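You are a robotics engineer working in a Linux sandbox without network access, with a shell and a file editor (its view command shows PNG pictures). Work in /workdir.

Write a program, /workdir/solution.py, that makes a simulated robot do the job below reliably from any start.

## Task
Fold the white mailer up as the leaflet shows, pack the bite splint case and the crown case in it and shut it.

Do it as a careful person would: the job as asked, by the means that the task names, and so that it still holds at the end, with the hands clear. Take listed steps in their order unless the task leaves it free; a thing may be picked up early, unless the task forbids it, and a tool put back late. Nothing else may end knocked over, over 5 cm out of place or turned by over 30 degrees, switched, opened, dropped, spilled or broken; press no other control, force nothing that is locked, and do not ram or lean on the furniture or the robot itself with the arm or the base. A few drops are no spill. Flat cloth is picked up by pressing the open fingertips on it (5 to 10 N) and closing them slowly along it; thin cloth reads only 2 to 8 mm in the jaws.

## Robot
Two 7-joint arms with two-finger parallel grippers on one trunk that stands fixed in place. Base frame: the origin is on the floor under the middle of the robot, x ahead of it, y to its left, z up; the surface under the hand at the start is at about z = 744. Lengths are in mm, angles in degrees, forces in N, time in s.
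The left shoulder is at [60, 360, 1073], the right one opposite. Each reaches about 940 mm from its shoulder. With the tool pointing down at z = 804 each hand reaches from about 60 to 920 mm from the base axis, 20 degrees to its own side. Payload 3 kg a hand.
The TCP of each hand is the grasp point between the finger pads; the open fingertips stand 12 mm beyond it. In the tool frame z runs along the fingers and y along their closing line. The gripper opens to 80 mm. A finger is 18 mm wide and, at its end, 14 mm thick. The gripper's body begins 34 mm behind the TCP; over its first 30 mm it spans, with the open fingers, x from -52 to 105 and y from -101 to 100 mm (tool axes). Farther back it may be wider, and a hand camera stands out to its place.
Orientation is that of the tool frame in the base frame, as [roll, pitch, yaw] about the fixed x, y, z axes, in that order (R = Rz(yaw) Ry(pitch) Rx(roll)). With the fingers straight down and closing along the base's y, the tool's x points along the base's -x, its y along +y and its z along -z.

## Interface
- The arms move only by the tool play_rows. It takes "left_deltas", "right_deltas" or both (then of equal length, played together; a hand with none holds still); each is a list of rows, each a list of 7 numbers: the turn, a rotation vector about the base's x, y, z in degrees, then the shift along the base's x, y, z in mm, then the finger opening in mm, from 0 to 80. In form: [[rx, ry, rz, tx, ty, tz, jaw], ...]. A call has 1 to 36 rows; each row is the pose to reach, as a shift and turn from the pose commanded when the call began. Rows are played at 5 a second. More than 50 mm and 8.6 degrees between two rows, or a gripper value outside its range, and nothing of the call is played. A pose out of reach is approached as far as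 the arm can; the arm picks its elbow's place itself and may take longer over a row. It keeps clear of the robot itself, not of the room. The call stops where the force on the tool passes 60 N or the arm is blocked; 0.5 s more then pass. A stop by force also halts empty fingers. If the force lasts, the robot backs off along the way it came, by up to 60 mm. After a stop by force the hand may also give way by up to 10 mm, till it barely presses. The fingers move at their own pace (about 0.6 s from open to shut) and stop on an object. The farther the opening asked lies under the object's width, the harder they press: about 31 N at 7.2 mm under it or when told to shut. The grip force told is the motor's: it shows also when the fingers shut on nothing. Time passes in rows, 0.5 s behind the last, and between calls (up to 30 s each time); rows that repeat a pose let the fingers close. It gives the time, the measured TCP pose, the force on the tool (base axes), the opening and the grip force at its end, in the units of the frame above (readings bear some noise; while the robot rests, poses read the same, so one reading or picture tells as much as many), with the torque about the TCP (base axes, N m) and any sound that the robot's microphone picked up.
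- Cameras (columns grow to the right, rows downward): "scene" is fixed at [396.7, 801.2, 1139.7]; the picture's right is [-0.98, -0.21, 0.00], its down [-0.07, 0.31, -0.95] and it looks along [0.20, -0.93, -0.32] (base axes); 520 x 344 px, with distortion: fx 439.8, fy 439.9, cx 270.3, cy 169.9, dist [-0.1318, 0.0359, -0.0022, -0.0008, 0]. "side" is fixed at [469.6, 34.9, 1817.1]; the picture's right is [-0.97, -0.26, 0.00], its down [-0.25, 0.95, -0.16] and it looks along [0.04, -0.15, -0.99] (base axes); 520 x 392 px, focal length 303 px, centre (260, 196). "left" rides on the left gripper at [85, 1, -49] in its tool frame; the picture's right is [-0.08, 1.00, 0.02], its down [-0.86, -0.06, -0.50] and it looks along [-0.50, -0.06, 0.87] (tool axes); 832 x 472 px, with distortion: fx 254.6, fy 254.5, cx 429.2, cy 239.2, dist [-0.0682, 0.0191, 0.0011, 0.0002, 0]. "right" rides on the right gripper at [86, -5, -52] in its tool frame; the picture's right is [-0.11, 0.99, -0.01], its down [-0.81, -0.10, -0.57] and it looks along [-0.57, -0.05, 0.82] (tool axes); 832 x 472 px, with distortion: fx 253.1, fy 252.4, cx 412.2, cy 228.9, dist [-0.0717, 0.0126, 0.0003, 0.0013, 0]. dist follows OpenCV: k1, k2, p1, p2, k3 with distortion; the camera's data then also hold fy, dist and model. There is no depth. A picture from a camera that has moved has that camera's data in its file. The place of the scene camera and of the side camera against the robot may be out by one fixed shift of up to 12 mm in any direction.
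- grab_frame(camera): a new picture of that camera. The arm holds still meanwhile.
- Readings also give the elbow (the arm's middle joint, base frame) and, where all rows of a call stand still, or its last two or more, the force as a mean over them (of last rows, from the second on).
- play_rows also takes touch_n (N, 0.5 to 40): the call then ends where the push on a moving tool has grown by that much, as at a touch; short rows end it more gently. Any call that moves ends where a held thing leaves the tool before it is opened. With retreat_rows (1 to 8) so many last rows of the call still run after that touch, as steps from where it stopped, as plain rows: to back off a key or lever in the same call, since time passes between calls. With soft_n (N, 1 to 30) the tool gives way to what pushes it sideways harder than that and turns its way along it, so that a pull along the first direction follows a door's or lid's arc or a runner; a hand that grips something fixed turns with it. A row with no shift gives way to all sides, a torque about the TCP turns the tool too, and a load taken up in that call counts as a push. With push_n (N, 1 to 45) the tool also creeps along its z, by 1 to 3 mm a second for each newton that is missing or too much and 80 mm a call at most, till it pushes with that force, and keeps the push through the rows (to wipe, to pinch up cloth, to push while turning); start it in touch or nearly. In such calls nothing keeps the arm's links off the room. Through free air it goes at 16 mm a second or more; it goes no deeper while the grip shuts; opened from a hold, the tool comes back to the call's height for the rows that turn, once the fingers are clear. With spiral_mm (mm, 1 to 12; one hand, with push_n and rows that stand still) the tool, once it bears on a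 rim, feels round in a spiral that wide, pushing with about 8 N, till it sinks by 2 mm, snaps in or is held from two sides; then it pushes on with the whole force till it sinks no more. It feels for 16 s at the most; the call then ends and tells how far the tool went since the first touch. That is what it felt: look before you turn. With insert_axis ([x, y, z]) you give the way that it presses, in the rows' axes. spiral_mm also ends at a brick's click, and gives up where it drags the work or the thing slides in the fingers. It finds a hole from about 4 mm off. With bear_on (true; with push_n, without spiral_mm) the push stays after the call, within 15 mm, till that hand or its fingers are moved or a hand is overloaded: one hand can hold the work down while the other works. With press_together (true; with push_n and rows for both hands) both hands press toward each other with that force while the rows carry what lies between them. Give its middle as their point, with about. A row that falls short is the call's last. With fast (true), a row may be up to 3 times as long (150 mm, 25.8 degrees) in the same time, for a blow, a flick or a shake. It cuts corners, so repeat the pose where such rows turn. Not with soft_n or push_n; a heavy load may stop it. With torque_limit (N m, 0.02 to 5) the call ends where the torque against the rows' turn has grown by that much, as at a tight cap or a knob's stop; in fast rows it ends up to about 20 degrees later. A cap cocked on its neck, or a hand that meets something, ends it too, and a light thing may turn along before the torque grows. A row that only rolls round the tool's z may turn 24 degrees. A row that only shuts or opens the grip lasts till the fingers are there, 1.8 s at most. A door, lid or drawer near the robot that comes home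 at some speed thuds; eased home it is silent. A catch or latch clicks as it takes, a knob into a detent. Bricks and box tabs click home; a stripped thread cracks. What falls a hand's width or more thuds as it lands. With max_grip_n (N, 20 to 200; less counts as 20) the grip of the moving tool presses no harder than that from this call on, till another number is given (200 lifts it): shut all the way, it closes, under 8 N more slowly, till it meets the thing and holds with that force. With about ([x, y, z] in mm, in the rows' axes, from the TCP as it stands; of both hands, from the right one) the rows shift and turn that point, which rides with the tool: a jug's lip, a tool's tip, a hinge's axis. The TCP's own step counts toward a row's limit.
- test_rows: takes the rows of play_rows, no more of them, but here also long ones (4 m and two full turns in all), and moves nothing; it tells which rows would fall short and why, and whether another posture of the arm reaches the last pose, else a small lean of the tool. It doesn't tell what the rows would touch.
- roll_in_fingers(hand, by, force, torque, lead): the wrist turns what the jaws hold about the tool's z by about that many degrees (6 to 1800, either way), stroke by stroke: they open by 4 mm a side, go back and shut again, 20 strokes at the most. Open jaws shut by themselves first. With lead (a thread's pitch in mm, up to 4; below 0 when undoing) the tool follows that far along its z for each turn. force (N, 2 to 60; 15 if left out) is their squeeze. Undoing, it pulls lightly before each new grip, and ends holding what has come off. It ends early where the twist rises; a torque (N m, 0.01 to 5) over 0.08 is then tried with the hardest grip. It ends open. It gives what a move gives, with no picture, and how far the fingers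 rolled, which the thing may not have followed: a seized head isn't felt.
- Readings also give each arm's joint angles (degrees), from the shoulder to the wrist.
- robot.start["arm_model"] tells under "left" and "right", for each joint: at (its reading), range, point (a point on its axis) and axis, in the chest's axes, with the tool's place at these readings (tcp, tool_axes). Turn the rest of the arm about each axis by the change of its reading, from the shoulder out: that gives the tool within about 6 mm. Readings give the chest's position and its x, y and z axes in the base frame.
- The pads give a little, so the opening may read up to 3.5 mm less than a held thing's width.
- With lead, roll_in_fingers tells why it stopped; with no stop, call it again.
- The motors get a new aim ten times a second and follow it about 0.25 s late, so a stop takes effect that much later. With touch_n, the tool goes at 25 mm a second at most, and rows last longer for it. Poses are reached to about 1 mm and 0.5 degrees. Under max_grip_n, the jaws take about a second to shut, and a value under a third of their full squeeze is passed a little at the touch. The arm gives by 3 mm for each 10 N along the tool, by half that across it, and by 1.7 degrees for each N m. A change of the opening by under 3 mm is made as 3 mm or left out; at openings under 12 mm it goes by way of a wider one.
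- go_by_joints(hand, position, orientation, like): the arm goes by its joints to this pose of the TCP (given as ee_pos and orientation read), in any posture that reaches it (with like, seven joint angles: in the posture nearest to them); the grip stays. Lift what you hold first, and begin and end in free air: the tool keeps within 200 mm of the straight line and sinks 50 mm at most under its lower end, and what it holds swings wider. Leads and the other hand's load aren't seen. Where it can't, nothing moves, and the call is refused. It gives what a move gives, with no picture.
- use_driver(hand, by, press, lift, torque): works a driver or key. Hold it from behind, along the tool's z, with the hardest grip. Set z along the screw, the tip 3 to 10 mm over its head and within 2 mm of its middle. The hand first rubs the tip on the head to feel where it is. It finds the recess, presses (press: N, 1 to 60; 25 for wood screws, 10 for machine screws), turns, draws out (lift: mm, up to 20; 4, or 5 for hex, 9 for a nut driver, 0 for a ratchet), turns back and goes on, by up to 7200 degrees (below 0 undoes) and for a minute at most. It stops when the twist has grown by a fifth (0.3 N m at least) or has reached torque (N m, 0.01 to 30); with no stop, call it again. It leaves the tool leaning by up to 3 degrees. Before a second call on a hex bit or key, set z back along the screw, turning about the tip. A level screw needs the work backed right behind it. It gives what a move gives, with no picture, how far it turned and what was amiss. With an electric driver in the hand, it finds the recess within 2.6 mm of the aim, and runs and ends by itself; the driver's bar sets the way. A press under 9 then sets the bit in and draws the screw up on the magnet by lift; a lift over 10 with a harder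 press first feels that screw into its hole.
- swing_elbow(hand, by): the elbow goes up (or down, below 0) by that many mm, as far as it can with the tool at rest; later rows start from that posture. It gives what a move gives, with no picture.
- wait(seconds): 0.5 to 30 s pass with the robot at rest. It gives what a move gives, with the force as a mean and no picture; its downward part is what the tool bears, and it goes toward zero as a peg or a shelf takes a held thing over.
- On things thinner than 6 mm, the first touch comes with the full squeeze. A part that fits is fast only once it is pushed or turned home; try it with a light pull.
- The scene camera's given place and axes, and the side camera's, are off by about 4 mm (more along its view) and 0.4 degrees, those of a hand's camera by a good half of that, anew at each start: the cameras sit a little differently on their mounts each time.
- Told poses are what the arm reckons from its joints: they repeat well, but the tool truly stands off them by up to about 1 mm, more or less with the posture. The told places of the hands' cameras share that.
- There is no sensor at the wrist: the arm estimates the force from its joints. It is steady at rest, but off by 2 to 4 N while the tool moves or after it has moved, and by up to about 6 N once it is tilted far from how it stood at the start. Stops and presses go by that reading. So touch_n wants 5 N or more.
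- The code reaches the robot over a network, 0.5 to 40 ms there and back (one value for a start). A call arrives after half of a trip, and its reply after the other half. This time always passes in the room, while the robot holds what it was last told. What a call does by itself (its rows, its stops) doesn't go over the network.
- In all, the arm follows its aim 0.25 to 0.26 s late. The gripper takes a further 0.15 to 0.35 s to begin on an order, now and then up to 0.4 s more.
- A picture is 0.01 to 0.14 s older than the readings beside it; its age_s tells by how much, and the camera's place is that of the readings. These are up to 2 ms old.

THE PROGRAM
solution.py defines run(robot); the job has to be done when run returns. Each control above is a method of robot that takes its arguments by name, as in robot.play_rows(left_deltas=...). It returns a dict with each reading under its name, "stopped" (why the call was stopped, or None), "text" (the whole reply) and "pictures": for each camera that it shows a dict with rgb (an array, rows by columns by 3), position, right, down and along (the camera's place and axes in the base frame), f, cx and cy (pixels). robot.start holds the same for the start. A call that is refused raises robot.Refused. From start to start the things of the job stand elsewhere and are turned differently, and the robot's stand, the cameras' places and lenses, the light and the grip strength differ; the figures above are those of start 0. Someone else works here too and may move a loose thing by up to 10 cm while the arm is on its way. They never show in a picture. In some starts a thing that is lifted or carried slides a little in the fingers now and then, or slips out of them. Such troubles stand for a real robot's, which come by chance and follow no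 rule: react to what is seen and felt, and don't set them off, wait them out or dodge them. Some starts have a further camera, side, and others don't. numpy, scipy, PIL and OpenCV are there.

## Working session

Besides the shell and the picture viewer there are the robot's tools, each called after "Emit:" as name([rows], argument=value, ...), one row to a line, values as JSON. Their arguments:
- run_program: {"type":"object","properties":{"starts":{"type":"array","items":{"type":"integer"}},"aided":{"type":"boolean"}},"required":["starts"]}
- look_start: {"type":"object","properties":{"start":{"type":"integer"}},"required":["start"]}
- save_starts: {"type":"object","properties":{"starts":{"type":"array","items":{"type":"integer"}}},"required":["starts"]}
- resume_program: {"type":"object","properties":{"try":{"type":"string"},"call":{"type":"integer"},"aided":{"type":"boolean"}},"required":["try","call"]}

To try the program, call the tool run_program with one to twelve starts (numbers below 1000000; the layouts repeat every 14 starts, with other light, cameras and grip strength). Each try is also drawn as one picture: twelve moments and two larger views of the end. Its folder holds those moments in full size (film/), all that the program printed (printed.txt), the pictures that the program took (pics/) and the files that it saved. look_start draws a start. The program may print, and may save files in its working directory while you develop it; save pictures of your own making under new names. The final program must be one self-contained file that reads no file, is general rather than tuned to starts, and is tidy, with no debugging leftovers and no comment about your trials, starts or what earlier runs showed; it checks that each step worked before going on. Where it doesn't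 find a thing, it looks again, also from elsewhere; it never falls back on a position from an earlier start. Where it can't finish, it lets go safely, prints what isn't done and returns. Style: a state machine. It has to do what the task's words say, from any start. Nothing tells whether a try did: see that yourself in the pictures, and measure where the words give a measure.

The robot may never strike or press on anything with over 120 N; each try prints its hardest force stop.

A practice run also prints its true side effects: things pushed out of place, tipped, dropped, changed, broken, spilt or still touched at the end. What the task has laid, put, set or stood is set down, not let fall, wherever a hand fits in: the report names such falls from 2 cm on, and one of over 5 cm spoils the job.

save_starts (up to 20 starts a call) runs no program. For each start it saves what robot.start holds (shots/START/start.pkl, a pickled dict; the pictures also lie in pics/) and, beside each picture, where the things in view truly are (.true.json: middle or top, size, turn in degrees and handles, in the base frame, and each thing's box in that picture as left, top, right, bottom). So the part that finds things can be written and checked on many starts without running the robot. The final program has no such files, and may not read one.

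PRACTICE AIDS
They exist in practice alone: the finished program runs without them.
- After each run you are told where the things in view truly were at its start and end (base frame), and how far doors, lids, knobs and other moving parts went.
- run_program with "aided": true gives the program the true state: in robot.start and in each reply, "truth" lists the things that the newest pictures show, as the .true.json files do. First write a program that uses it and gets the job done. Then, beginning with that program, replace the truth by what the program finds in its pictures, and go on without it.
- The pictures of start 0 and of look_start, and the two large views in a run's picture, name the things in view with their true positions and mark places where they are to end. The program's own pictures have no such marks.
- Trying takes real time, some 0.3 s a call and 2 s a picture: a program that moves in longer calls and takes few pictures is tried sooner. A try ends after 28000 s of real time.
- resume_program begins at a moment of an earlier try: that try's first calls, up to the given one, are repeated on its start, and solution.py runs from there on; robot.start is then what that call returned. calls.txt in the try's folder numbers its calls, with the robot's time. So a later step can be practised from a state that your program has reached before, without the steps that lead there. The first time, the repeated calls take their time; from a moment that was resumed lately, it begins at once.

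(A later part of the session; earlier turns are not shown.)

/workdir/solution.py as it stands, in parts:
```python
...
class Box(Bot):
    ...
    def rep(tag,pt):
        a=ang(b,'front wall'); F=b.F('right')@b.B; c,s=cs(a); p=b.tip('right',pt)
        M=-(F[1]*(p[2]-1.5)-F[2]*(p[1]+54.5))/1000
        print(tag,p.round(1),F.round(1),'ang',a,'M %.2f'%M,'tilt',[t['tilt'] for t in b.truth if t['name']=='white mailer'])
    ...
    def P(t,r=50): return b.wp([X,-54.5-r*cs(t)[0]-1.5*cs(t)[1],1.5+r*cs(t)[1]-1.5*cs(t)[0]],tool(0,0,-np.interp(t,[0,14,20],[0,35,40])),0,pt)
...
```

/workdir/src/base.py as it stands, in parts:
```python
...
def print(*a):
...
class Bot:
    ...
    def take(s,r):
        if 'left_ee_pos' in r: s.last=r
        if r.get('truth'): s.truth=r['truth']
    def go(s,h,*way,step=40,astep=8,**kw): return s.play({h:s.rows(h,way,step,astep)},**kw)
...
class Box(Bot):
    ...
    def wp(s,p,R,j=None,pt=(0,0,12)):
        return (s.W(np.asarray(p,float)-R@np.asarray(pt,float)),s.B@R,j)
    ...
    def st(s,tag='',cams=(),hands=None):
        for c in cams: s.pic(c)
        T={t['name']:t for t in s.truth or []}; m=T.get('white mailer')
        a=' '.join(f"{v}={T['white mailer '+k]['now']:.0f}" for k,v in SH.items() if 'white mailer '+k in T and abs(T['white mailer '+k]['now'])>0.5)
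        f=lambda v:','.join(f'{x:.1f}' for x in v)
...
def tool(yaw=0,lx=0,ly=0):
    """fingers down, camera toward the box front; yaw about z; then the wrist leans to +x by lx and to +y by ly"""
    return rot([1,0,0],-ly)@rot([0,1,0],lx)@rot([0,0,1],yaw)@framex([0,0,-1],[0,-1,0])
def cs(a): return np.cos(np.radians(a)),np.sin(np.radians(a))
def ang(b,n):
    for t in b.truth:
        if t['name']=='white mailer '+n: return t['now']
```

View /workdir/v/g.png

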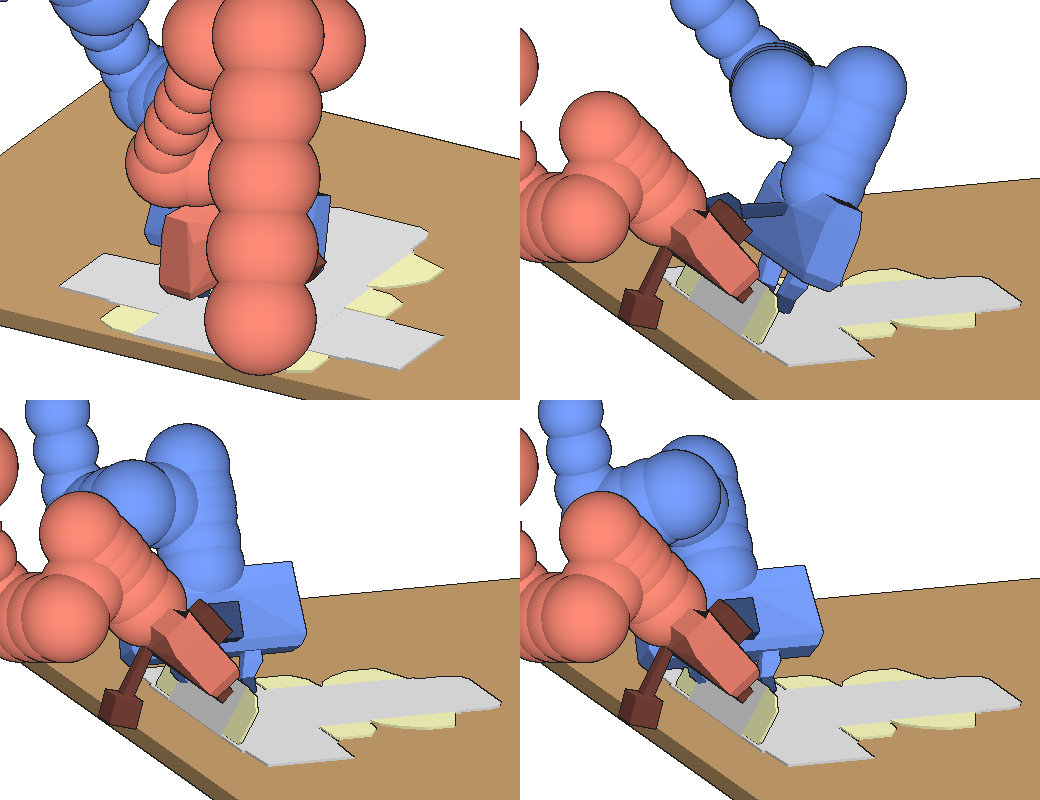

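```bash
cd /workdir && ls && cat src/base.py && cat src/e4.py && cat geo.py
```

```text
L
cam.py
geo.py
mont.py
pics
runs
shots
solution.py
src
start0
t.py
tab.py
tab2.py
v
import numpy as np, cv2, pickle
from scipy.spatial.transform import Rotation as Rot, Slerp

def unit(v):
    v=np.asarray(v,float); return v/np.linalg.norm(v)
def frame(z,y):
    z=unit(z); y=np.asarray(y,float); y=unit(y-z*(y@z)); return np.column_stack([np.cross(y,z),y,z])
def framex(z,x):
    z=unit(z); x=np.asarray(x,float); x=unit(x-z*(x@z)); return np.column_stack([x,np.cross(z,x),z])
def rot(axis,deg):
    return Rot.from_rotvec(unit(axis)*np.radians(deg)).as_matrix()
_log=open('log.txt','w')
def print(*a):
    _log.write(' '.join(map(str,a))+'\n'); _log.flush()
def notes(r):
    return [l for l in r['text'].split('\n') if not l.startswith(('time_s','left_','right_','chest','left joints allow','right joints allow','stops so far'))]
HANDS=('left','right')
class Bot:
    def __init__(s,robot):
        s.r=robot; s.last=robot.start; s.p={}; s.R={}; s.j={}; s.moved=HANDS
        for h in HANDS: s.sync(h); s.j[h]=float(np.clip(s.last[h+'_width'],0,80))
        s.truth=robot.start.get('truth')
    def meas(s,h):
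        return np.array(s.last[h+'_ee_pos'],float),Rot.from_euler('xyz',s.last[h+'_orientation'],degrees=True).as_matrix()
    def sync(s,h): s.p[h],s.R[h]=s.meas(h)
    def F(s,h): return np.array(s.last[h+'_contact_force'])
    def rows(s,h,way,step=40,astep=8):
        p,R,j=s.p[h],s.R[h],s.j[h]; out=[]
        for w in way:
            p1=p if w[0] is None else np.array(w[0],float); R1=R if len(w)<2 or w[1] is None else w[1]; j1=j if len(w)<3 or w[2] is None else w[2]
            rv=Rot.from_matrix(R1@R.T).as_rotvec()
            n=max(1,int(np.ceil(max(np.linalg.norm(p1-p)/step,np.degrees(np.linalg.norm(rv))/astep))))
            for k in range(1,n+1): out.append((p+(p1-p)*k/n,Rot.from_rotvec(rv*k/n).as_matrix()@R,j1))
            p,R,j=p1,R1,j1
        return out
    def deltas(s,h,rows):
        return [[*map(float,Rot.from_matrix(R@s.R[h].T).as_rotvec(degrees=True)),*map(float,p-s.p[h]),float(j)] for p,R,j in rows]
    def play(s,rows,**kw):
        n=max(len(v) for v in rows.values()); s.moved=list(rows)
        rows={h:v+[v[-1]]*(n-len(v)) for h,v in rows.items()}
        for a in range(0,n,36):
            r=s.r.play_rows(**{h+'_deltas':s.deltas(h,v[a:a+36]) for h,v in rows.items()},**kw); s.take(r)
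            for h,v in rows.items(): s.p[h],s.R[h],s.j[h]=v[a:a+36][-1]
            if r['stopped']:
                print('STOP',r['stopped'][:90])
                for h in rows: s.sync(h)
                return r
            for h in rows:
                if np.linalg.norm(s.meas(h)[0]-s.p[h])>3+0.35*np.linalg.norm(s.F(h)):
                    print('SHORT',h,np.round(s.meas(h)[0]-s.p[h],1)); s.sync(h)
            if notes(r): print('NOTE',notes(r))
        return r
    def take(s,r):
        if 'left_ee_pos' in r: s.last=r
        if r.get('truth'): s.truth=r['truth']
    def go(s,h,*way,step=40,astep=8,**kw): return s.play({h:s.rows(h,way,step,astep)},**kw)
    def pic(s,c,name=None):
        r=s.r.grab_frame(camera=c); s.take(r); p=r['pictures'][c]
        if name: pickle.dump((p,r.get('truth'),{k:v for k,v in s.last.items() if k not in('pictures','truth')}),open(name+'.pkl','wb'))
        return p
    def show(s,tag=''):
        L=s.last
        print(tag,'t',L['time_s'],*[f"| {h[0]} p{L[h+'_ee_pos']} e{np.round(np.array(L[h+'_ee_pos'])-s.p[h],1)} F{L[h+'_contact_force']} w{L[h+'_width']} g{L[h+'_finger_force']}" for h in HANDS])

SH={'front wall':'F','back wall':'B','lid':'lid','tuck flap':'tuck','left lid wing':'Lw','right lid wing':'Rw','left front ear':'LFe','right front ear':'RFe','left back ear':'LBe','right back ear':'RBe','left outer wall':'Lo','left wall top':'Lt','left inner wall':'Li','right outer wall':'Ro','right wall top':'Rt','right inner wall':'Ri'}
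class Box(Bot):
    def settruth(s,z=None):
        T={t['name']:t for t in s.truth}; m=T['white mailer']
        s.B=rot([0,0,1],m['yaw']); s.o=np.array([*m['centre'][:2],z or m['foot_top_z'][0]])
    def W(s,p): return s.o+s.B@np.asarray(p,float)
    def wp(s,p,R,j=None,pt=(0,0,12)):
        return (s.W(np.asarray(p,float)-R@np.asarray(pt,float)),s.B@R,j)
    def tip(s,h,pt=(0,0,12)):
        p,R=s.meas(h); return (p+R@np.array(pt,float)-s.o)@s.B
    def st(s,tag='',cams=(),hands=None):
        for c in cams: s.pic(c)
        T={t['name']:t for t in s.truth or []}; m=T.get('white mailer')
        a=' '.join(f"{v}={T['white mailer '+k]['now']:.0f}" for k,v in SH.items() if 'white mailer '+k in T and abs(T['white mailer '+k]['now'])>0.5)
        f=lambda v:','.join(f'{x:.1f}' for x in v)
        print(tag,f"t{s.last['time_s']:.0f}",*[f"|{h[0]} {f(s.tip(h))} F {f(s.F(h)@s.B)} w{s.last[h+'_width']:.1f}" for h in hands or s.moved],'|',a,'|',m and (f((np.array(m['centre'])-s.o)@s.B),m['yaw'],m['tilt']))
def tool(yaw=0,lx=0,ly=0):
    """fingers down, camera toward the box front; yaw about z; then the wrist leans to +x by lx and to +y by ly"""
    return rot([1,0,0],-ly)@rot([0,1,0],lx)@rot([0,0,1],yaw)@framex([0,0,-1],[0,-1,0])
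def cs(a): return np.cos(np.radians(a)),np.sin(np.radians(a))
def ang(b,n):
    for t in b.truth:
        if t['name']=='white mailer '+n: return t['now']
def run(robot):
    b=Box(robot); b.settruth(734.3)
    RL=tool(-180,0,20); RR=tool(0,0,0)
    b.go('left',b.wp([-50,0,200],tool(-90),50),b.wp([-35,0,100],RL,50),b.wp([-35,0,12],RL,50),b.wp([-35,0,6],RL,50))
    b.go('left',*[(None,)]*5,push_n=35,bear_on=True); b.st('press')
    X=45; R0=tool(90,0,0); pt=(0,14*np.sign(R0[1,1]),12); j=0
    def rep(tag,pt):
        a=ang(b,'front wall'); F=b.F('right')@b.B; c,s=cs(a); p=b.tip('right',pt)
        M=-(F[1]*(p[2]-1.5)-F[2]*(p[1]+54.5))/1000
        print(tag,p.round(1),F.round(1),'ang',a,'M %.2f'%M,'tilt',[t['tilt'] for t in b.truth if t['name']=='white mailer'])
    b.go('right',b.wp([X,-135,70],R0,j,pt),b.wp([X,-135,10],R0,j,pt),b.wp([X,-125,0.3],R0,j,pt))
    b.go('right',b.wp([X,-110.3,0.3],R0,j,pt),step=3); b.st()
    r=53.8
    for T in ((1,2,3,4,5,6,8,10,12,16,20,25,30,35,40,45,50,55,60),):
        b.go('right',*[b.wp([X,-56.5-r*cs(t)[0]-cs(t)[1],0.3+r*cs(t)[1]],rot([1,0,0],0.6*t)@R0,j,pt) for t in T],step=10); rep(T,pt)
    b.go('right',b.wp([X,-135,60],None or rot([1,0,0],30)@R0,j,pt),step=8); rep('rel',pt)
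    if ang(b,'front wall')<8: return
    pt=(-9,0,12)
    def P(t,r=50): return b.wp([X,-54.5-r*cs(t)[0]-1.5*cs(t)[1],1.5+r*cs(t)[1]-1.5*cs(t)[0]],tool(0,0,-np.interp(t,[0,14,20],[0,35,40])),0,pt)
    b.go('right',P(30,100),P(14,80),b.wp([X,-130,12],tool(0,0,-35),0,pt))
    a0=14
    for a,w in ((60,1),(20,10),(90,1),(40,10),(90,20),(40,20),(110,1),(60,10),(120,1),(70,5),(120,10),(70,30)):
        b.go('right',*[P(t) for t in np.linspace(a0,a,2+abs(a-a0)//10)],step=10); rep(f'a{a}',pt)
        for k in range(2 if w>1 else 0): b.take(robot.wait(seconds=w/2)); rep(f'   wait{w/2}',pt)
        a0=a
"""offline geometry: arms, hands, box; all drawn / checked in the box frame"""
import numpy as np, cv2, pickle
from scipy.spatial import ConvexHull
from scipy.spatial.transform import Rotation as Rot
np.set_printoptions(suppress=True,linewidth=200,precision=1)
def unit(v): v=np.asarray(v,float); return v/np.linalg.norm(v)
def rot(a,d):
    a=unit(a); t=np.radians(d); K=np.array([[0,-a[2],a[1]],[a[2],0,-a[0]],[-a[1],a[0],0]]); return np.eye(3)+np.sin(t)*K+(1-np.cos(t))*K@K
def framex(z,x):
    z=unit(z); x=np.asarray(x,float); x=unit(x-z*(x@z)); return np.column_stack([x,np.cross(z,x),z])
def tool(yaw=0,lx=0,ly=0): return rot([1,0,0],-ly)@rot([0,1,0],lx)@rot([0,0,1],yaw)@framex([0,0,-1],[0,-1,0])
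def cs(a): return np.cos(np.radians(a)),np.sin(np.radians(a))
AM=pickle.load(open('/workdir/shots/0/start.pkl','rb'))['arm_model']
def fk(h,q):
    m=AM[h]; R=np.eye(3); t=np.array([0,0,1073.]); P=[];A=[]
    for i in range(7):
        p=np.array(m['point'][i]); a=np.array(m['axis'][i]); P.append(R@p+t); A.append(R@a)
        r=rot(a,q[i]-m['at'][i]); t=t+R@(p-r@p); R=R@r
    return R@m['tcp']+t,R@np.array(m['tool_axes']).T,np.array(P),np.array(A)
def ik(h,p,R,q,n=60):
    q=np.array(q,float); rg=np.array(AM[h]['range']); mid=np.array([0,0,0,110,0,70,-45.]); w=np.array([.2,.3,1,.3,.3,.3,.1])
    for k in range(n):
        p0,R0,P,A=fk(h,q); e=np.r_[(p-p0)/300,Rot.from_matrix(R@R0.T).as_rotvec()]
        J=np.vstack([np.cross(A,p0-P).T/300,A.T]); Ji=J.T@np.linalg.inv(J@J.T+1e-4*np.eye(6))
        d=Ji@e+((np.eye(7)-Ji@J)@(w*np.radians(mid-q))*0.3 if k<n-8 else 0)
        d*=min(1,0.2/np.abs(d).max()); q=np.clip(q+np.degrees(d),rg[:,0],rg[:,1])
        if np.abs(d).max()<2e-4: break
    p0,R0,P,A=fk(h,q)
    return q,np.linalg.norm(p-p0)+np.degrees(Rot.from_matrix(R@R0.T).magnitude())
def spheres(h,q):
    p,R,P,A=fk(h,q); z=R[:,2]; w=P[5]; a=A[5]; f=A[4]*np.sign(A[4]@(w-P[3])); S=[]
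    def cap(u,v,r,n): S.extend([[*(u+(v-u)*t),r] for t in np.linspace(0,1,n)])
    cap(p-135*z,p-250*z,47,5); cap(p-207*z,w,48,3); cap(w-10*a,w+78*a,50,4)
    cap(w+85*a-40*f,w+60*a-170*f,36,4); cap(w-210*f,w-300*f,58,3); cap(P[3]-55*A[3],P[3]+55*A[3],58,3); cap(P[0],P[2],62,5)
    return np.array(S)
def box(x,y,z): return np.array([[a,b,c] for a in x for b in y for c in z],float)
def handparts(j):
    H={}
    for s in(1,-1):
        H[f'tip{s:+d}']=box((-9,9),(s*j/2,s*(j/2+14)),(-5,12))
        H[f'fin{s:+d}']=np.vstack([box((-9,9),(s*j/2,s*(j/2+14)),(-5,)),box((-10.5,10.5),(s*(j/2+8),s*(j/2+26)),(-22,-36))])
    H['body']=np.vstack([box((-17,17),(-96,96),(-34,)),box((-22,22),(-103,103),(-46,)),box((-22,22),(-98,98),(-105,)),box((-31,31),(-20,20),(-100,)),box((-15,15),(-95,100),(-130,))])
    H['block']=box((-52,-28),(-18,18),(-85,-44))
    H['cam']=box((-16,16),(-19,19),(-30,2))@rot([0,1,0],-35).T+[89,0,-51]
    H['stalk']=np.vstack([box((30,),(-7,7),(-99,-87)),box((85,),(-9,9),(-76,-63))])
    return H
def edgepts(V,step=4):
    h=ConvexHull(V); E={tuple(sorted((s[i],s[(i+1)%3]))) for s in h.simplices for i in range(3)}
    return np.vstack([np.linspace(V[a],V[b],2+int(np.linalg.norm(V[a]-V[b])/step)) for a,b in E]),h.equations
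class Part:
    def __init__(s,V): s.V=V; s.E,s.Q=edgepts(V)
    def at(s,R,t):
        o=Part.__new__(Part); o.V=s.V@R.T+t; o.E=s.E@R.T+t; n=s.Q[:,:3]@R.T; o.Q=np.c_[n,s.Q[:,3]-n@t]; return o
    def sd(s,X): return (X@s.Q[:,:3].T+s.Q[:,3]).max(1)
def dist(a,b):
    if (a.V.min(0)-b.V.max(0)>25).any() or (b.V.min(0)-a.V.max(0)>25).any(): return 25
    return min(a.sd(b.E).min(),b.sd(a.E).min())
_HP={}
def hand(p,R,j):
    j=round(j)
    if j not in _HP: _HP[j]={k:Part(v) for k,v in handparts(j).items()}
    return {k:v.at(R,p) for k,v in _HP[j].items()}
PAN={'floor':(None,None,None,[(-88,-56.5),(88,-56.5),(88,56.5),(-88,56.5)]),
 'F':('floor',(0,-56.5),(-1,0),[(-85,-56.5),(85,-56.5),(85,-119.3),(-85,-119.3)]),
 'B':('floor',(0,56.5),(1,0),[(-85,56.5),(85,56.5),(85,119.3),(-85,119.3)]),
 'lid':('B',(0,119.3),(1,0),[(-77,119.3),(77,119.3),(77,229.1),(-77,229.1)]),
 'tuck':('lid',(0,229.1),(1,0),[(-72,229.1),(72,229.1),(72,265),(66,279),(52,285),(-52,285),(-66,279),(-72,265)])}
for n,s in(('R',1),('L',-1)):
    def add(k,par,x,pts): PAN[n+k]=(par,(s*x,0),(0,-s),[(s*a,b) for a,b in pts])
    add('o','floor',88.3,[(88.3,-57),(151.3,-57),(151.3,57),(88.3,57)]); add('t',n+'o',151.3,[(151.3,-53),(158.2,-53),(158.2,53),(151.3,53)])
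    add('i',n+'t',158.2,[(158.2,-53),(218.5,-50.5),(218.5,50.5),(158.2,53)])
    ear=[(85,59.5),(132,59.5),(136,64),(136,102),(112,116),(85,118)]
    add('Be','B',85,ear); add('Fe','F',85,[(a,-b) for a,b in ear])
    add('w','lid',77,[(77,121.5),(95,127),(114,145),(130,168),(130,203),(77,222)])
_PP={k:Part(np.array([[a,b,z] for a,b in v[3] for z in(0,3)],float)) for k,v in PAN.items()}
def panelT(A):
    T={}
    for k,(par,piv,ax,_) in PAN.items():
        if par is None: T[k]=(np.eye(3),np.zeros(3)); continue
        R,t=T[par]; r=rot([*ax,0],A.get(k,0)); p=np.array([*piv,1.5]); T[k]=(R@r,t+R@(p-r@p))
    return T
def panels(A): return {k:_PP[k].at(*v) for k,v in panelT(A).items()}
class World:
    def __init__(s,o=(590,0,740),yaw=-90):
        s.o=np.array(o,float); s.B=rot([0,0,1],yaw); s.q={h:np.array(AM[h]['at']) for h in('left','right')}; s.H={}; s.S={}; s.err={}; s.A={}
    def set(s,h,p,R,j,pt=(0,0,12)):
        p=np.asarray(p,float)-R@np.asarray(pt,float); best=None
        for q7 in (None,-130,40):
            q0=s.q[h].copy() if q7 is None else np.r_[AM[h]['at'][:6],q7]
            q,e=ik(h,s.o+s.B@p,s.B@R,q0)
            if best is None or e<best[1]-0.5: best=(q,e)
            if e<1: break
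        s.q[h],s.err[h]=best
        S=spheres(h,s.q[h]); S[:,:3]=(S[:,:3]-s.o)@s.B; s.S[h]=S; s.H[h]=hand(p,R,j)
    def check(s,lim=5,joints=True):
        P=panels(s.A); o=[]
        for h in s.H:
            if s.err[h]>1: o.append(f'{h} UNREACHED {s.err[h]:.0f}')
            if joints: o.append(h[0]+str(s.q[h].round().astype(int).tolist()))
            for k,v in s.H[h].items():
                if v.V[:,2].min()<lim: o.append(f'{h[0]}.{k}/table {v.V[:,2].min():.1f}')
                for n,p in P.items():
                    d=dist(v,p)
                    if d<lim: o.append(f'{h[0]}.{k}/{n} {d:.1f}')
            S=s.S[h]
            if (S[:,2]-S[:,3]).min()<15: o.append(f'{h[0]}.arm/table {(S[:,2]-S[:,3]).min():.0f}')
            for n,p in P.items():
                d=(np.linalg.norm(S[:,None,:3]-p.E[None],axis=2).min(1)-S[:,3]).min()
                if d<lim: o.append(f'{h[0]}.arm/{n} {d:.0f}')
        if len(s.H)==2:
            a,b=s.S['left'],s.S['right']; d=(np.linalg.norm(a[:,None,:3]-b[None,:,:3],axis=2)-a[:,None,3]-b[None,:,3]).min()
            if d<40: o.append(f'ARMS {d:.0f}')
            for k,v in s.H['left'].items():
                for n,p in s.H['right'].items():
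                    d=dist(v,p)
                    if d<15: o.append(f'HANDS {k}/{n} {d:.0f}')
            for h,S in(('left',b),('right',a)):
                for k,v in s.H[h].items():
                    d=(np.linalg.norm(S[:,None,:3]-v.E[None],axis=2).min(1)-S[:,3]).min()
                    if d<20: o.append(f'HANDARM {h[0]}.{k} {d:.0f}')
        return '; '.join(o)
    def draw(s,az=0,el=0,sc=0.9,size=(520,400),c=(0,20,130)):
        V=rot([1,0,0],el)@rot([0,0,1],-az); img=np.full((size[1],size[0],3),255,np.uint8); Z=np.full(img.shape[:2],1e9)
        gx,gy=np.meshgrid((np.arange(size[0])-size[0]/2)/sc,(size[1]/2-np.arange(size[1]))/sc)
        def poly(P,col):
            n=P.Q[:,:3]@V.T; d=P.Q[:,3]+P.Q[:,:3]@np.array(c,float); v=(P.V-c)@V.T
            m=(gx>=v[:,0].min()-1)&(gx<=v[:,0].max()+1)&(gy>=v[:,2].min()-1)&(gy<=v[:,2].max()+1)
            if not m.any(): return
            ny=np.where(np.abs(n[:,1])<1e-6,1e-6,n[:,1]); t=-(gx[m][:,None]*n[:,0]+gy[m][:,None]*n[:,2]+d)/ny
            lo=np.where(ny<0,t,-1e12); k=lo.argmax(1); lo=lo.max(1); ok=(lo<=np.where(ny>0,t,1e12).min(1))&(lo<Z[m])
            idx=tuple(a[ok] for a in np.nonzero(m)); Z[idx]=lo[ok]; img[idx]=np.array(col)*(0.6+0.4*(n[k[ok]]@unit([.3,-.7,.6])))[:,None]
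        poly(Part(box((-450,450),(-130,500),(-20,0))),(200,160,110))
        for k,p in panels(s.A).items(): poly(p,(250,250,190) if k[-1] in 'ew' else (230,230,230))
        for h,col in(('left',(120,160,255)),('right',(255,140,120))):
            if h not in s.H: continue
            for k,p in s.H[h].items(): poly(p,col if k[:3] in('bod','fin') else np.array(col)*.5)
            for S in s.S[h]:
                v=V@(S[:3]-c); r2=S[3]**2-(gx-v[0])**2-(gy-v[2])**2; t=v[1]-np.sqrt(np.maximum(r2,0)); m=(r2>0)&(t<Z); Z[m]=t[m]; img[m]=np.array(col)*(0.5+0.5*np.sqrt(r2[m])/S[3])[:,None]
        img[(np.abs(np.diff(Z,axis=0,prepend=Z[:1]))>8)|(np.abs(np.diff(Z,axis=1,prepend=Z[:,:1]))>8)]=30
        return img
def save(ims,cols=3,f='/workdir/v/g.png'):
    ims=list(ims)+[ims[0]*0]*(-len(ims)%cols)
    cv2.imwrite(f,np.vstack([np.hstack(ims[k:k+cols]) for k in range(0,len(ims),cols)])[...,::-1])
```

View /workdir/start0/pics/000_side.png

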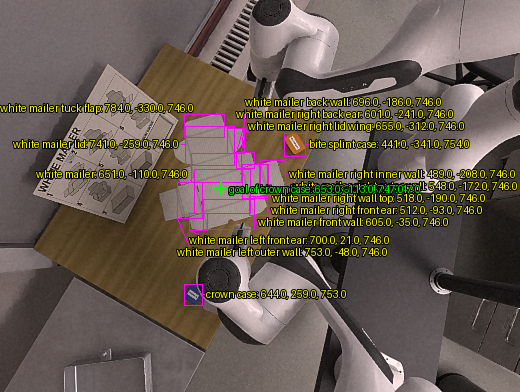

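```bash
cd /workdir && python3 - <<'E'
s=open('src/e4.py').read()
s=s.replace("RL=tool(-180,0,20)","RL=tool(0,0,25)").replace("b.wp([-35,0,100],RL,50),b.wp([-35,0,12],RL,50),b.wp([-35,0,6],RL,50)","b.wp([-20,20,100],RL,50),b.wp([-20,20,13],RL,50),b.wp([-20,20,7],RL,50)").replace("b.wp([-50,0,200],tool(-90),50)","b.wp([-20,20,200],tool(0),50)")
open('src/e5.py','w').write(s)
E
cat src/base.py src/e5.py > solution.py; cat $(./L)/log.txt | cut -c1-220 | head -40
```

```text
press t7 |l -34.7,0.3,6.0 F -2.2,-1.4,37.1 w50.0 |  | ('0.0,0.0,1.7', -79.0, 0)
SHORT right [ -4.6 -13.1  82.1]
NOTE ['right hand out of reach, approached as far as the arm can: row 13 (row 13: the arm would meet the other arm; short by 18.0 mm and 7.0 degrees)']
SHORT right [-18.9 -16.1  82.4]
NOTE ['right hand out of reach, approached as far as the arm can: row 2 (row 2: the arm would meet the other arm; short by 6.0 mm and 1.0 degrees)']
 t11 |r 57.3,-145.9,82.7 F 0.1,0.5,1.0 w0.0 |  | ('0.0,0.0,1.7', -79.0, 0)
SHORT right [-40.1 -20.2  46.2]
NOTE ['right hand out of reach, approached as far as the arm can: row 1 (row 1: the arm would meet the other arm; short by 10.0 mm and 1.0 degrees)']
(1, 2, 3, 4, 5, 6, 8, 10, 12, 16, 20, 25, 30, 35, 40, 45, 50, 55, 60) [  59.1 -132.    82.6] [0.3 0.5 0.8] ang 0.0 M -0.10 tilt [0]
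rel [  44.7 -135.    60. ] [ 0.5 -0.5 -0.2] ang 0.0 M 0.05 tilt [0]
```

Emit:
run_program(starts=[11], aided=true)

```text
start 11: the program ran to its end; ended at 168 s after 35 calls; force stops 0; side effects: mailer is still touched; mailer front is still touched; picture: runs/013_start11/film.png
truly, at the start (base frame, mm): white mailer middle [614.0, 134.0, 736.0], turned -79.0 degrees; bite splint case middle [764.0, -119.0, 744.0], turned 118.0 degrees; white mailer inside top [618.0, 135.0, 737.0], turned -79.0 degrees; crown case middle [496.0, 419.0, 744.0], turned 100.0 degrees; white mailer right inner wall middle [650.0, -52.0, 736.0], turned to 0.0 degrees (shut 90.0, open 0.0); white mailer right front ear middle [550.0, 9.0, 736.0], turned to -0.0 degrees (shut 90.0, open 0.0); white mailer right wall top middle [644.0, -18.0, 736.0], turned to 0.0 degrees (shut 90.0, open 0.0); white mailer right outer wall middle [637.0, 16.0, 736.0], turned to -0.0 degrees (shut 90.0, open 0.0); white mailer left inner wall middle [578.0, 320.0, 736.0], turned to 0.0 degrees (shut 90.0, open 0.0); white mailer left wall top middle [585.0, 286.0, 736.0], turned to 0.0 degrees (shut 90.0, open 0.0); white mailer right back ear middle [720.0, 43.0, 736.0], turned to 0.0 degrees (shut 90.0, open 0.0); white mailer front wall middle [528.0, 117.0, 736.0], turned to 0.0 degrees (shut 90.0, open 0.0); white mailer left outer wall middle [591.0, 252.0, 736.0], turned to -0.0 degrees (shut 90.0, open 0.0); white mailer left front ear middle [508.0, 225.0, 736.0], turned to -0.0 degrees (shut 90.0, open 0.0); white mailer left back ear middle [678.0, 258.0, 736.0], turned to 0.0 degrees (shut 90.0, open 0.0); white mailer back wall middle [701.0, 151.0, 736.0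], turned to -0.0 degrees (shut 90.0, open 0.0)
truly, at the end (base frame, mm): white mailer middle [615.0, 133.0, 736.0], turned -78.0 degrees; bite splint case middle [764.0, -119.0, 744.0], turned 118.0 degrees; white mailer inside top [619.0, 134.0, 737.0], turned -78.0 degrees; crown case middle [496.0, 419.0, 744.0], turned 100.0 degrees; white mailer front wall middle [550.0, 120.0, 766.0], turned to 71.4 degrees (shut 90.0, open 0.0); white mailer back wall middle [702.0, 151.0, 736.0], turned to 0.0 degrees (shut 90.0, open 0.0); white mailer right front ear middle [573.0, 12.0, 765.0], turned to 0.0 degrees (shut 90.0, open 0.0); white mailer left outer wall middle [591.0, 251.0, 736.0], turned to 0.0 degrees (shut 90.0, open 0.0); white mailer left back ear middle [678.0, 258.0, 736.0], turned to 0.0 degrees (shut 90.0, open 0.0); white mailer right outer wall middle [639.0, 15.0, 736.0], turned to 0.0 degrees (shut 90.0, open 0.0); white mailer left front ear middle [529.0, 228.0, 765.0], turned to 0.0 degrees (shut 90.0, open 0.0); white mailer left wall top middle [584.0, 285.0, 736.0], turned to -0.0 degrees (shut 90.0, open 0.0); white mailer right back ear middle [722.0, 43.0, 736.0], turned to 0.0 degrees (shut 90.0, open 0.0); white mailer right wall top middle [646.0, -19.0, 736.0], turned to -0.0 degrees (shut 90.0, open 0.0); white mailer lid middle [786.0, 168.0, 736.0], turned to -0.0 degrees (shut 90.0, open 0.0); white mailer left lid wing middle [766.0, 266.0, 736.0], turned to 0.0 degrees (shut 90.0, open 0.0)
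truly, parts that move: white mailer right inner wall turns from 90 (shut) to 0 (open) degrees: 0 at the start, 0 to 0 on the way, -0 at the end; white mailer right front ear turns from 90 (shut) to 0 (open) degrees: -0 at the start, -0 to -0 on the way, 0 at the end; white mailer right wall top turns from 90 (shut) to 0 (open) degrees: 0 at the start, 0 to 0 on the way, -0 at the end; white mailer right outer wall turns from 90 (shut) to 0 (open) degrees: -0 at the start, -0 to -0 on the way, 0 at the end; white mailer left inner wall turns from 90 (shut) to 0 (open) degrees: 0 at the start, 0 to 0 on the way, -0 at the end; white mailer left wall top turns from 90 (shut) to 0 (open) degrees: 0 at the start, 0 to 0 on the way, -0 at the end; white mailer right back ear turns from 90 (shut) to 0 (open) degrees: 0 at the start, 0 to 0 on the way, 0 at the end; white mailer front wall turns from 90 (shut) to 0 (open) degrees: 0 at the start, 0 to 120.3 on the way, 71.4 at the end
```

```bash
cd /workdir && cat $(./L)/log.txt | cut -c1-220
```

```text
press t5 |l -19.9,19.8,6.6 F -4.5,1.1,37.8 w50.0 |  | ('0.0,0.0,1.7', -79.0, 0)
 t10 |r 44.5,-131.5,0.5 F 4.5,-18.2,6.9 w0.0 |  | ('0.0,0.0,1.7', -79.0, 0)
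(1, 2, 3, 4, 5, 6, 8, 10, 12, 16, 20, 25, 30, 35, 40, 45, 50, 55, 60) [ 45.5 -88.1  53.7] [  8.  -14.6  14.7] ang 55.7 M 0.27 tilt [0]
rel [  45.6 -135.2   59.9] [ 1.7  0.1 -0.3] ang 23.9 M 0.02 tilt [0]
a60 [ 44.9 -81.8  44.3] [ 1.6 -3.4 -1.8] ang 59.0 M 0.19 tilt [0]
a20 [  44.1 -102.9   17.1] [ 1.1 -0.9  0.2] ang 27.0 M 0.00 tilt [0]
   wait5.0 [  44.3 -102.8   17.3] [ 1.2 -0.8  0.4] ang 27.0 M -0.01 tilt [0]
   wait5.0 [  44.3 -102.8   17.3] [ 0.9 -1.   0. ] ang 27.0 M 0.02 tilt [0]
a90 [ 43.7 -57.4  52.7] [ 1.4 -4.  -0.7] ang 88.7 M 0.21 tilt [0]
a40 [ 45.  -94.4  32.9] [ 1.8 -0.2 -1. ] ang 42.8 M 0.05 tilt [0]
   wait5.0 [ 44.9 -94.4  32.9] [ 1.7 -0.  -0.8] ang 42.8 M 0.03 tilt [0]
   wait5.0 [ 44.9 -94.4  32.9] [ 1.7 -0.  -0.9] ang 42.8 M 0.04 tilt [0]
a90 [ 44.5 -57.2  52. ] [ 1.6 -2.3  0.1] ang 88.9 M 0.12 tilt [0]
   wait10.0 [ 44.6 -57.2  52. ] [ 1.6 -1.9  0.1] ang 88.9 M 0.10 tilt [0]
   wait10.0 [ 44.5 -57.2  52. ] [ 1.2 -2.2  0.1] ang 89.0 M 0.11 tilt [0]
a40 [ 44.6 -94.1  32.7] [1.3 0.3 0.2] ang 51.2 M -0.02 tilt [0]
   wait10.0 [ 44.6 -94.2  32.6] [1.4 0.3 0.6] ang 51.2 M -0.03 tilt [0]
   wait10.0 [ 44.6 -94.2  32.6] [1.1 0.4 0.4] ang 51.2 M -0.03 tilt [0]
a110 [ 45.  -39.6  49.3] [ 1.4 -4.5 -0.5] ang 109.8 M 0.21 tilt [0]
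a60 [ 45.3 -81.3  44.1] [ 1.2 -1.1 -1.9] ang 60.1 M 0.10 tilt [0]
   wait5.0 [ 45.  -81.4  44.2] [ 1.1 -1.3 -2. ] ang 60.1 M 0.11 tilt [0]
   wait5.0 [ 45.  -81.4  44.3] [ 0.8 -1.3 -1.9] ang 60.1 M 0.11 tilt [0]
a120 [ 44.8 -31.8  45.8] [ 1.  -4.4  0. ] ang 119.4 M 0.19 tilt [0]
a70 [ 45.5 -72.6  47.7] [ 0.4 -0.9  0.4] ang 71.4 M 0.03 tilt [0]
   wait2.5 [ 44.7 -72.5  48. ] [ 0.4 -1.2  0.4] ang 71.2 M 0.05 tilt [0]
   wait2.5 [ 44.7 -72.5  48. ] [ 0.3 -1.3  0.5] ang 71.2 M 0.05 tilt [0]
a120 [ 45.4 -31.4  45.5] [ 2.2 -4.5  0.3] ang 120.3 M 0.20 tilt [0]
   wait5.0 [ 45.4 -31.4  45.5] [ 2.3 -4.3 -0.1] ang 120.3 M 0.19 tilt [0]
   wait5.0 [ 45.4 -31.4  45.5] [ 2.2 -4.1  0. ] ang 120.3 M 0.18 tilt [0]
a70 [ 44.5 -72.7  47.8] [ 0.6 -0.6  0.3] ang 71.2 M 0.02 tilt [0]
   wait15.0 [ 44.4 -72.6  47.9] [ 0.5 -0.9  0.3] ang 71.3 M 0.04 tilt [0]
   wait15.0 [ 44.4 -72.7  47.9] [ 0.6 -0.8  0.4] ang 71.4 M 0.03 tilt [0]
```

```bash
cd /workdir && python3 - <<'E'
s=open('src/e5.py').read()
i=s.index("    a0=14")
s=s[:i]+'''    a0=14
    def mv(a):
        nonlocal a0
        b.go('right',*[P(t) for t in np.linspace(a0,a,2+int(abs(a-a0))//10)],step=10); a0=a
    for a,w in ((60,0),(60,30),(75,0),(90,0),(90,0),(90,5),(90,30),(90,60),(105,0),(120,0),(120,0),(120,30),(120,60)):
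        mv(a); rep(f'a{a} hold {w}',pt)
        while w>0: b.take(robot.wait(seconds=min(w,30))); w-=30
        mv(max(12,a-70)); rep('     free',pt)
        b.take(robot.wait(seconds=3)); print('      ',ang(b,'front wall'))
    # holder away, press top edge on
    b.go('left',b.wp([-20,20,100],RL,50),b.wp([-150,100,250],RL,50))
    a=ang(b,'front wall'); R=tool(0,0,0); pt=(0,0,12); X=35
    def Q(t,r): return b.wp([X,-56.5-r*cs(t)[0],1.5+r*cs(t)[1]],R,0,pt)
    b.go('right',b.wp([X,-110,90],R,0),Q(a,75),Q(a,66)); b.go('right',Q(a,57),step=2); b.st('edge')
    for A in (135,150,165):
        a=ang(b,'front wall')
        b.go('right',Q(a,75),Q(a,66)); b.go('right',Q(a,57),step=2); b.st('edge')
        b.go('right',*[Q(t,np.interp(t,[110,130],[57,61])) for t in np.arange(a,A+1,3)]); b.st(f'{A}')
        b.go('right',*[Q(t,np.interp(t,[100,120],[68,62])) for t in np.arange(A,a,-5)],Q(a,80)); b.st('   free')
'''
open('src/e6.py','w').write(s)
E
cat src/base.py src/e6.py > solution.py
```

```text
(no output)
```

Emit:
run_program(starts=[11], aided=true)

```text
start 11: the program ran to its end; ended at 387 s after 69 calls; force stops 0; side effects: none; picture: runs/014_start11/film.png
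truly, at the start (base frame, mm): white mailer middle [614.0, 134.0, 736.0], turned -79.0 degrees; bite splint case middle [764.0, -119.0, 744.0], turned 118.0 degrees; white mailer inside top [618.0, 135.0, 737.0], turned -79.0 degrees; crown case middle [496.0, 419.0, 744.0], turned 100.0 degrees; white mailer right inner wall middle [650.0, -52.0, 736.0], turned to 0.0 degrees (shut 90.0, open 0.0); white mailer right front ear middle [550.0, 9.0, 736.0], turned to -0.0 degrees (shut 90.0, open 0.0); white mailer right wall top middle [644.0, -18.0, 736.0], turned to 0.0 degrees (shut 90.0, open 0.0); white mailer right outer wall middle [637.0, 16.0, 736.0], turned to -0.0 degrees (shut 90.0, open 0.0); white mailer left inner wall middle [578.0, 320.0, 736.0], turned to 0.0 degrees (shut 90.0, open 0.0); white mailer left wall top middle [585.0, 286.0, 736.0], turned to 0.0 degrees (shut 90.0, open 0.0); white mailer right back ear middle [720.0, 43.0, 736.0], turned to 0.0 degrees (shut 90.0, open 0.0); white mailer front wall middle [528.0, 117.0, 736.0], turned to 0.0 degrees (shut 90.0, open 0.0); white mailer left outer wall middle [591.0, 252.0, 736.0], turned to -0.0 degrees (shut 90.0, open 0.0); white mailer left front ear middle [508.0, 225.0, 736.0], turned to -0.0 degrees (shut 90.0, open 0.0); white mailer left back ear middle [678.0, 258.0, 736.0], turned to 0.0 degrees (shut 90.0, open 0.0); white mailer back wall middle [701.0, 151.0, 736.0], turned to -0.0 degrees (shut 90.0, open 0.0)
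truly, at the end (base frame, mm): white mailer middle [606.0, 129.0, 736.0], turned -79.0 degrees; bite splint case middle [764.0, -119.0, 744.0], turned 118.0 degrees; white mailer inside top [610.0, 130.0, 738.0], turned -79.0 degrees; crown case middle [496.0, 419.0, 744.0], turned 100.0 degrees; white mailer front wall middle [545.0, 117.0, 767.0], turned to 79.8 degrees (shut 90.0, open 0.0); white mailer right front ear middle [565.0, 9.0, 766.0], turned to -1.3 degrees (shut 90.0, open 0.0); white mailer right outer wall middle [628.0, 11.0, 736.0], turned to 0.0 degrees (shut 90.0, open 0.0); white mailer left front ear middle [524.0, 225.0, 766.0], turned to -1.3 degrees (shut 90.0, open 0.0); white mailer right wall top middle [635.0, -23.0, 736.0], turned to 0.0 degrees (shut 90.0, open 0.0); white mailer back wall middle [692.0, 145.0, 736.0], turned to -0.0 degrees (shut 90.0, open 0.0); white mailer left outer wall middle [583.0, 247.0, 736.0], turned to 0.0 degrees (shut 90.0, open 0.0); white mailer right back ear middle [711.0, 37.0, 736.0], turned to 0.0 degrees (shut 90.0, open 0.0); white mailer right inner wall middle [641.0, -57.0, 736.0], turned to 0.0 degrees (shut 90.0, open 0.0); white mailer left wall top middle [577.0, 281.0, 736.0], turned to 0.0 degrees (shut 90.0, open 0.0); white mailer left back ear middle [670.0, 253.0, 736.0], turned to 0.0 degrees (shut 90.0, open 0.0); white mailer left inner wall middle [570.0, 315.0, 736.0], turned to 0.0 degrees (shut 90.0, open 0.0)
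truly, parts that move: white mailer right inner wall turns from 90 (shut) to 0 (open) degrees: 0 at the start, 0 to 0 on the way, 0 at the end; white mailer right front ear turns from 90 (shut) to 0 (open) degrees: -0 at the start, -6.3 to -0 on the way, -1.3 at the end; white mailer right wall top turns from 90 (shut) to 0 (open) degrees: 0 at the start, 0 to 0 on the way, 0 at the end; white mailer right outer wall turns from 90 (shut) to 0 (open) degrees: -0 at the start, -0 to -0 on the way, 0 at the end; white mailer left inner wall turns from 90 (shut) to 0 (open) degrees: 0 at the start, 0 to 0 on the way, 0 at the end; white mailer left wall top turns from 90 (shut) to 0 (open) degrees: 0 at the start, 0 to 0 on the way, 0 at the end; white mailer right back ear turns from 90 (shut) to 0 (open) degrees: 0 at the start, 0 to 0 on the way, 0 at the end; white mailer front wall turns from 90 (shut) to 0 (open) degrees: 0 at the start, 0 to 141.2 on the way, 79.8 at the end
```

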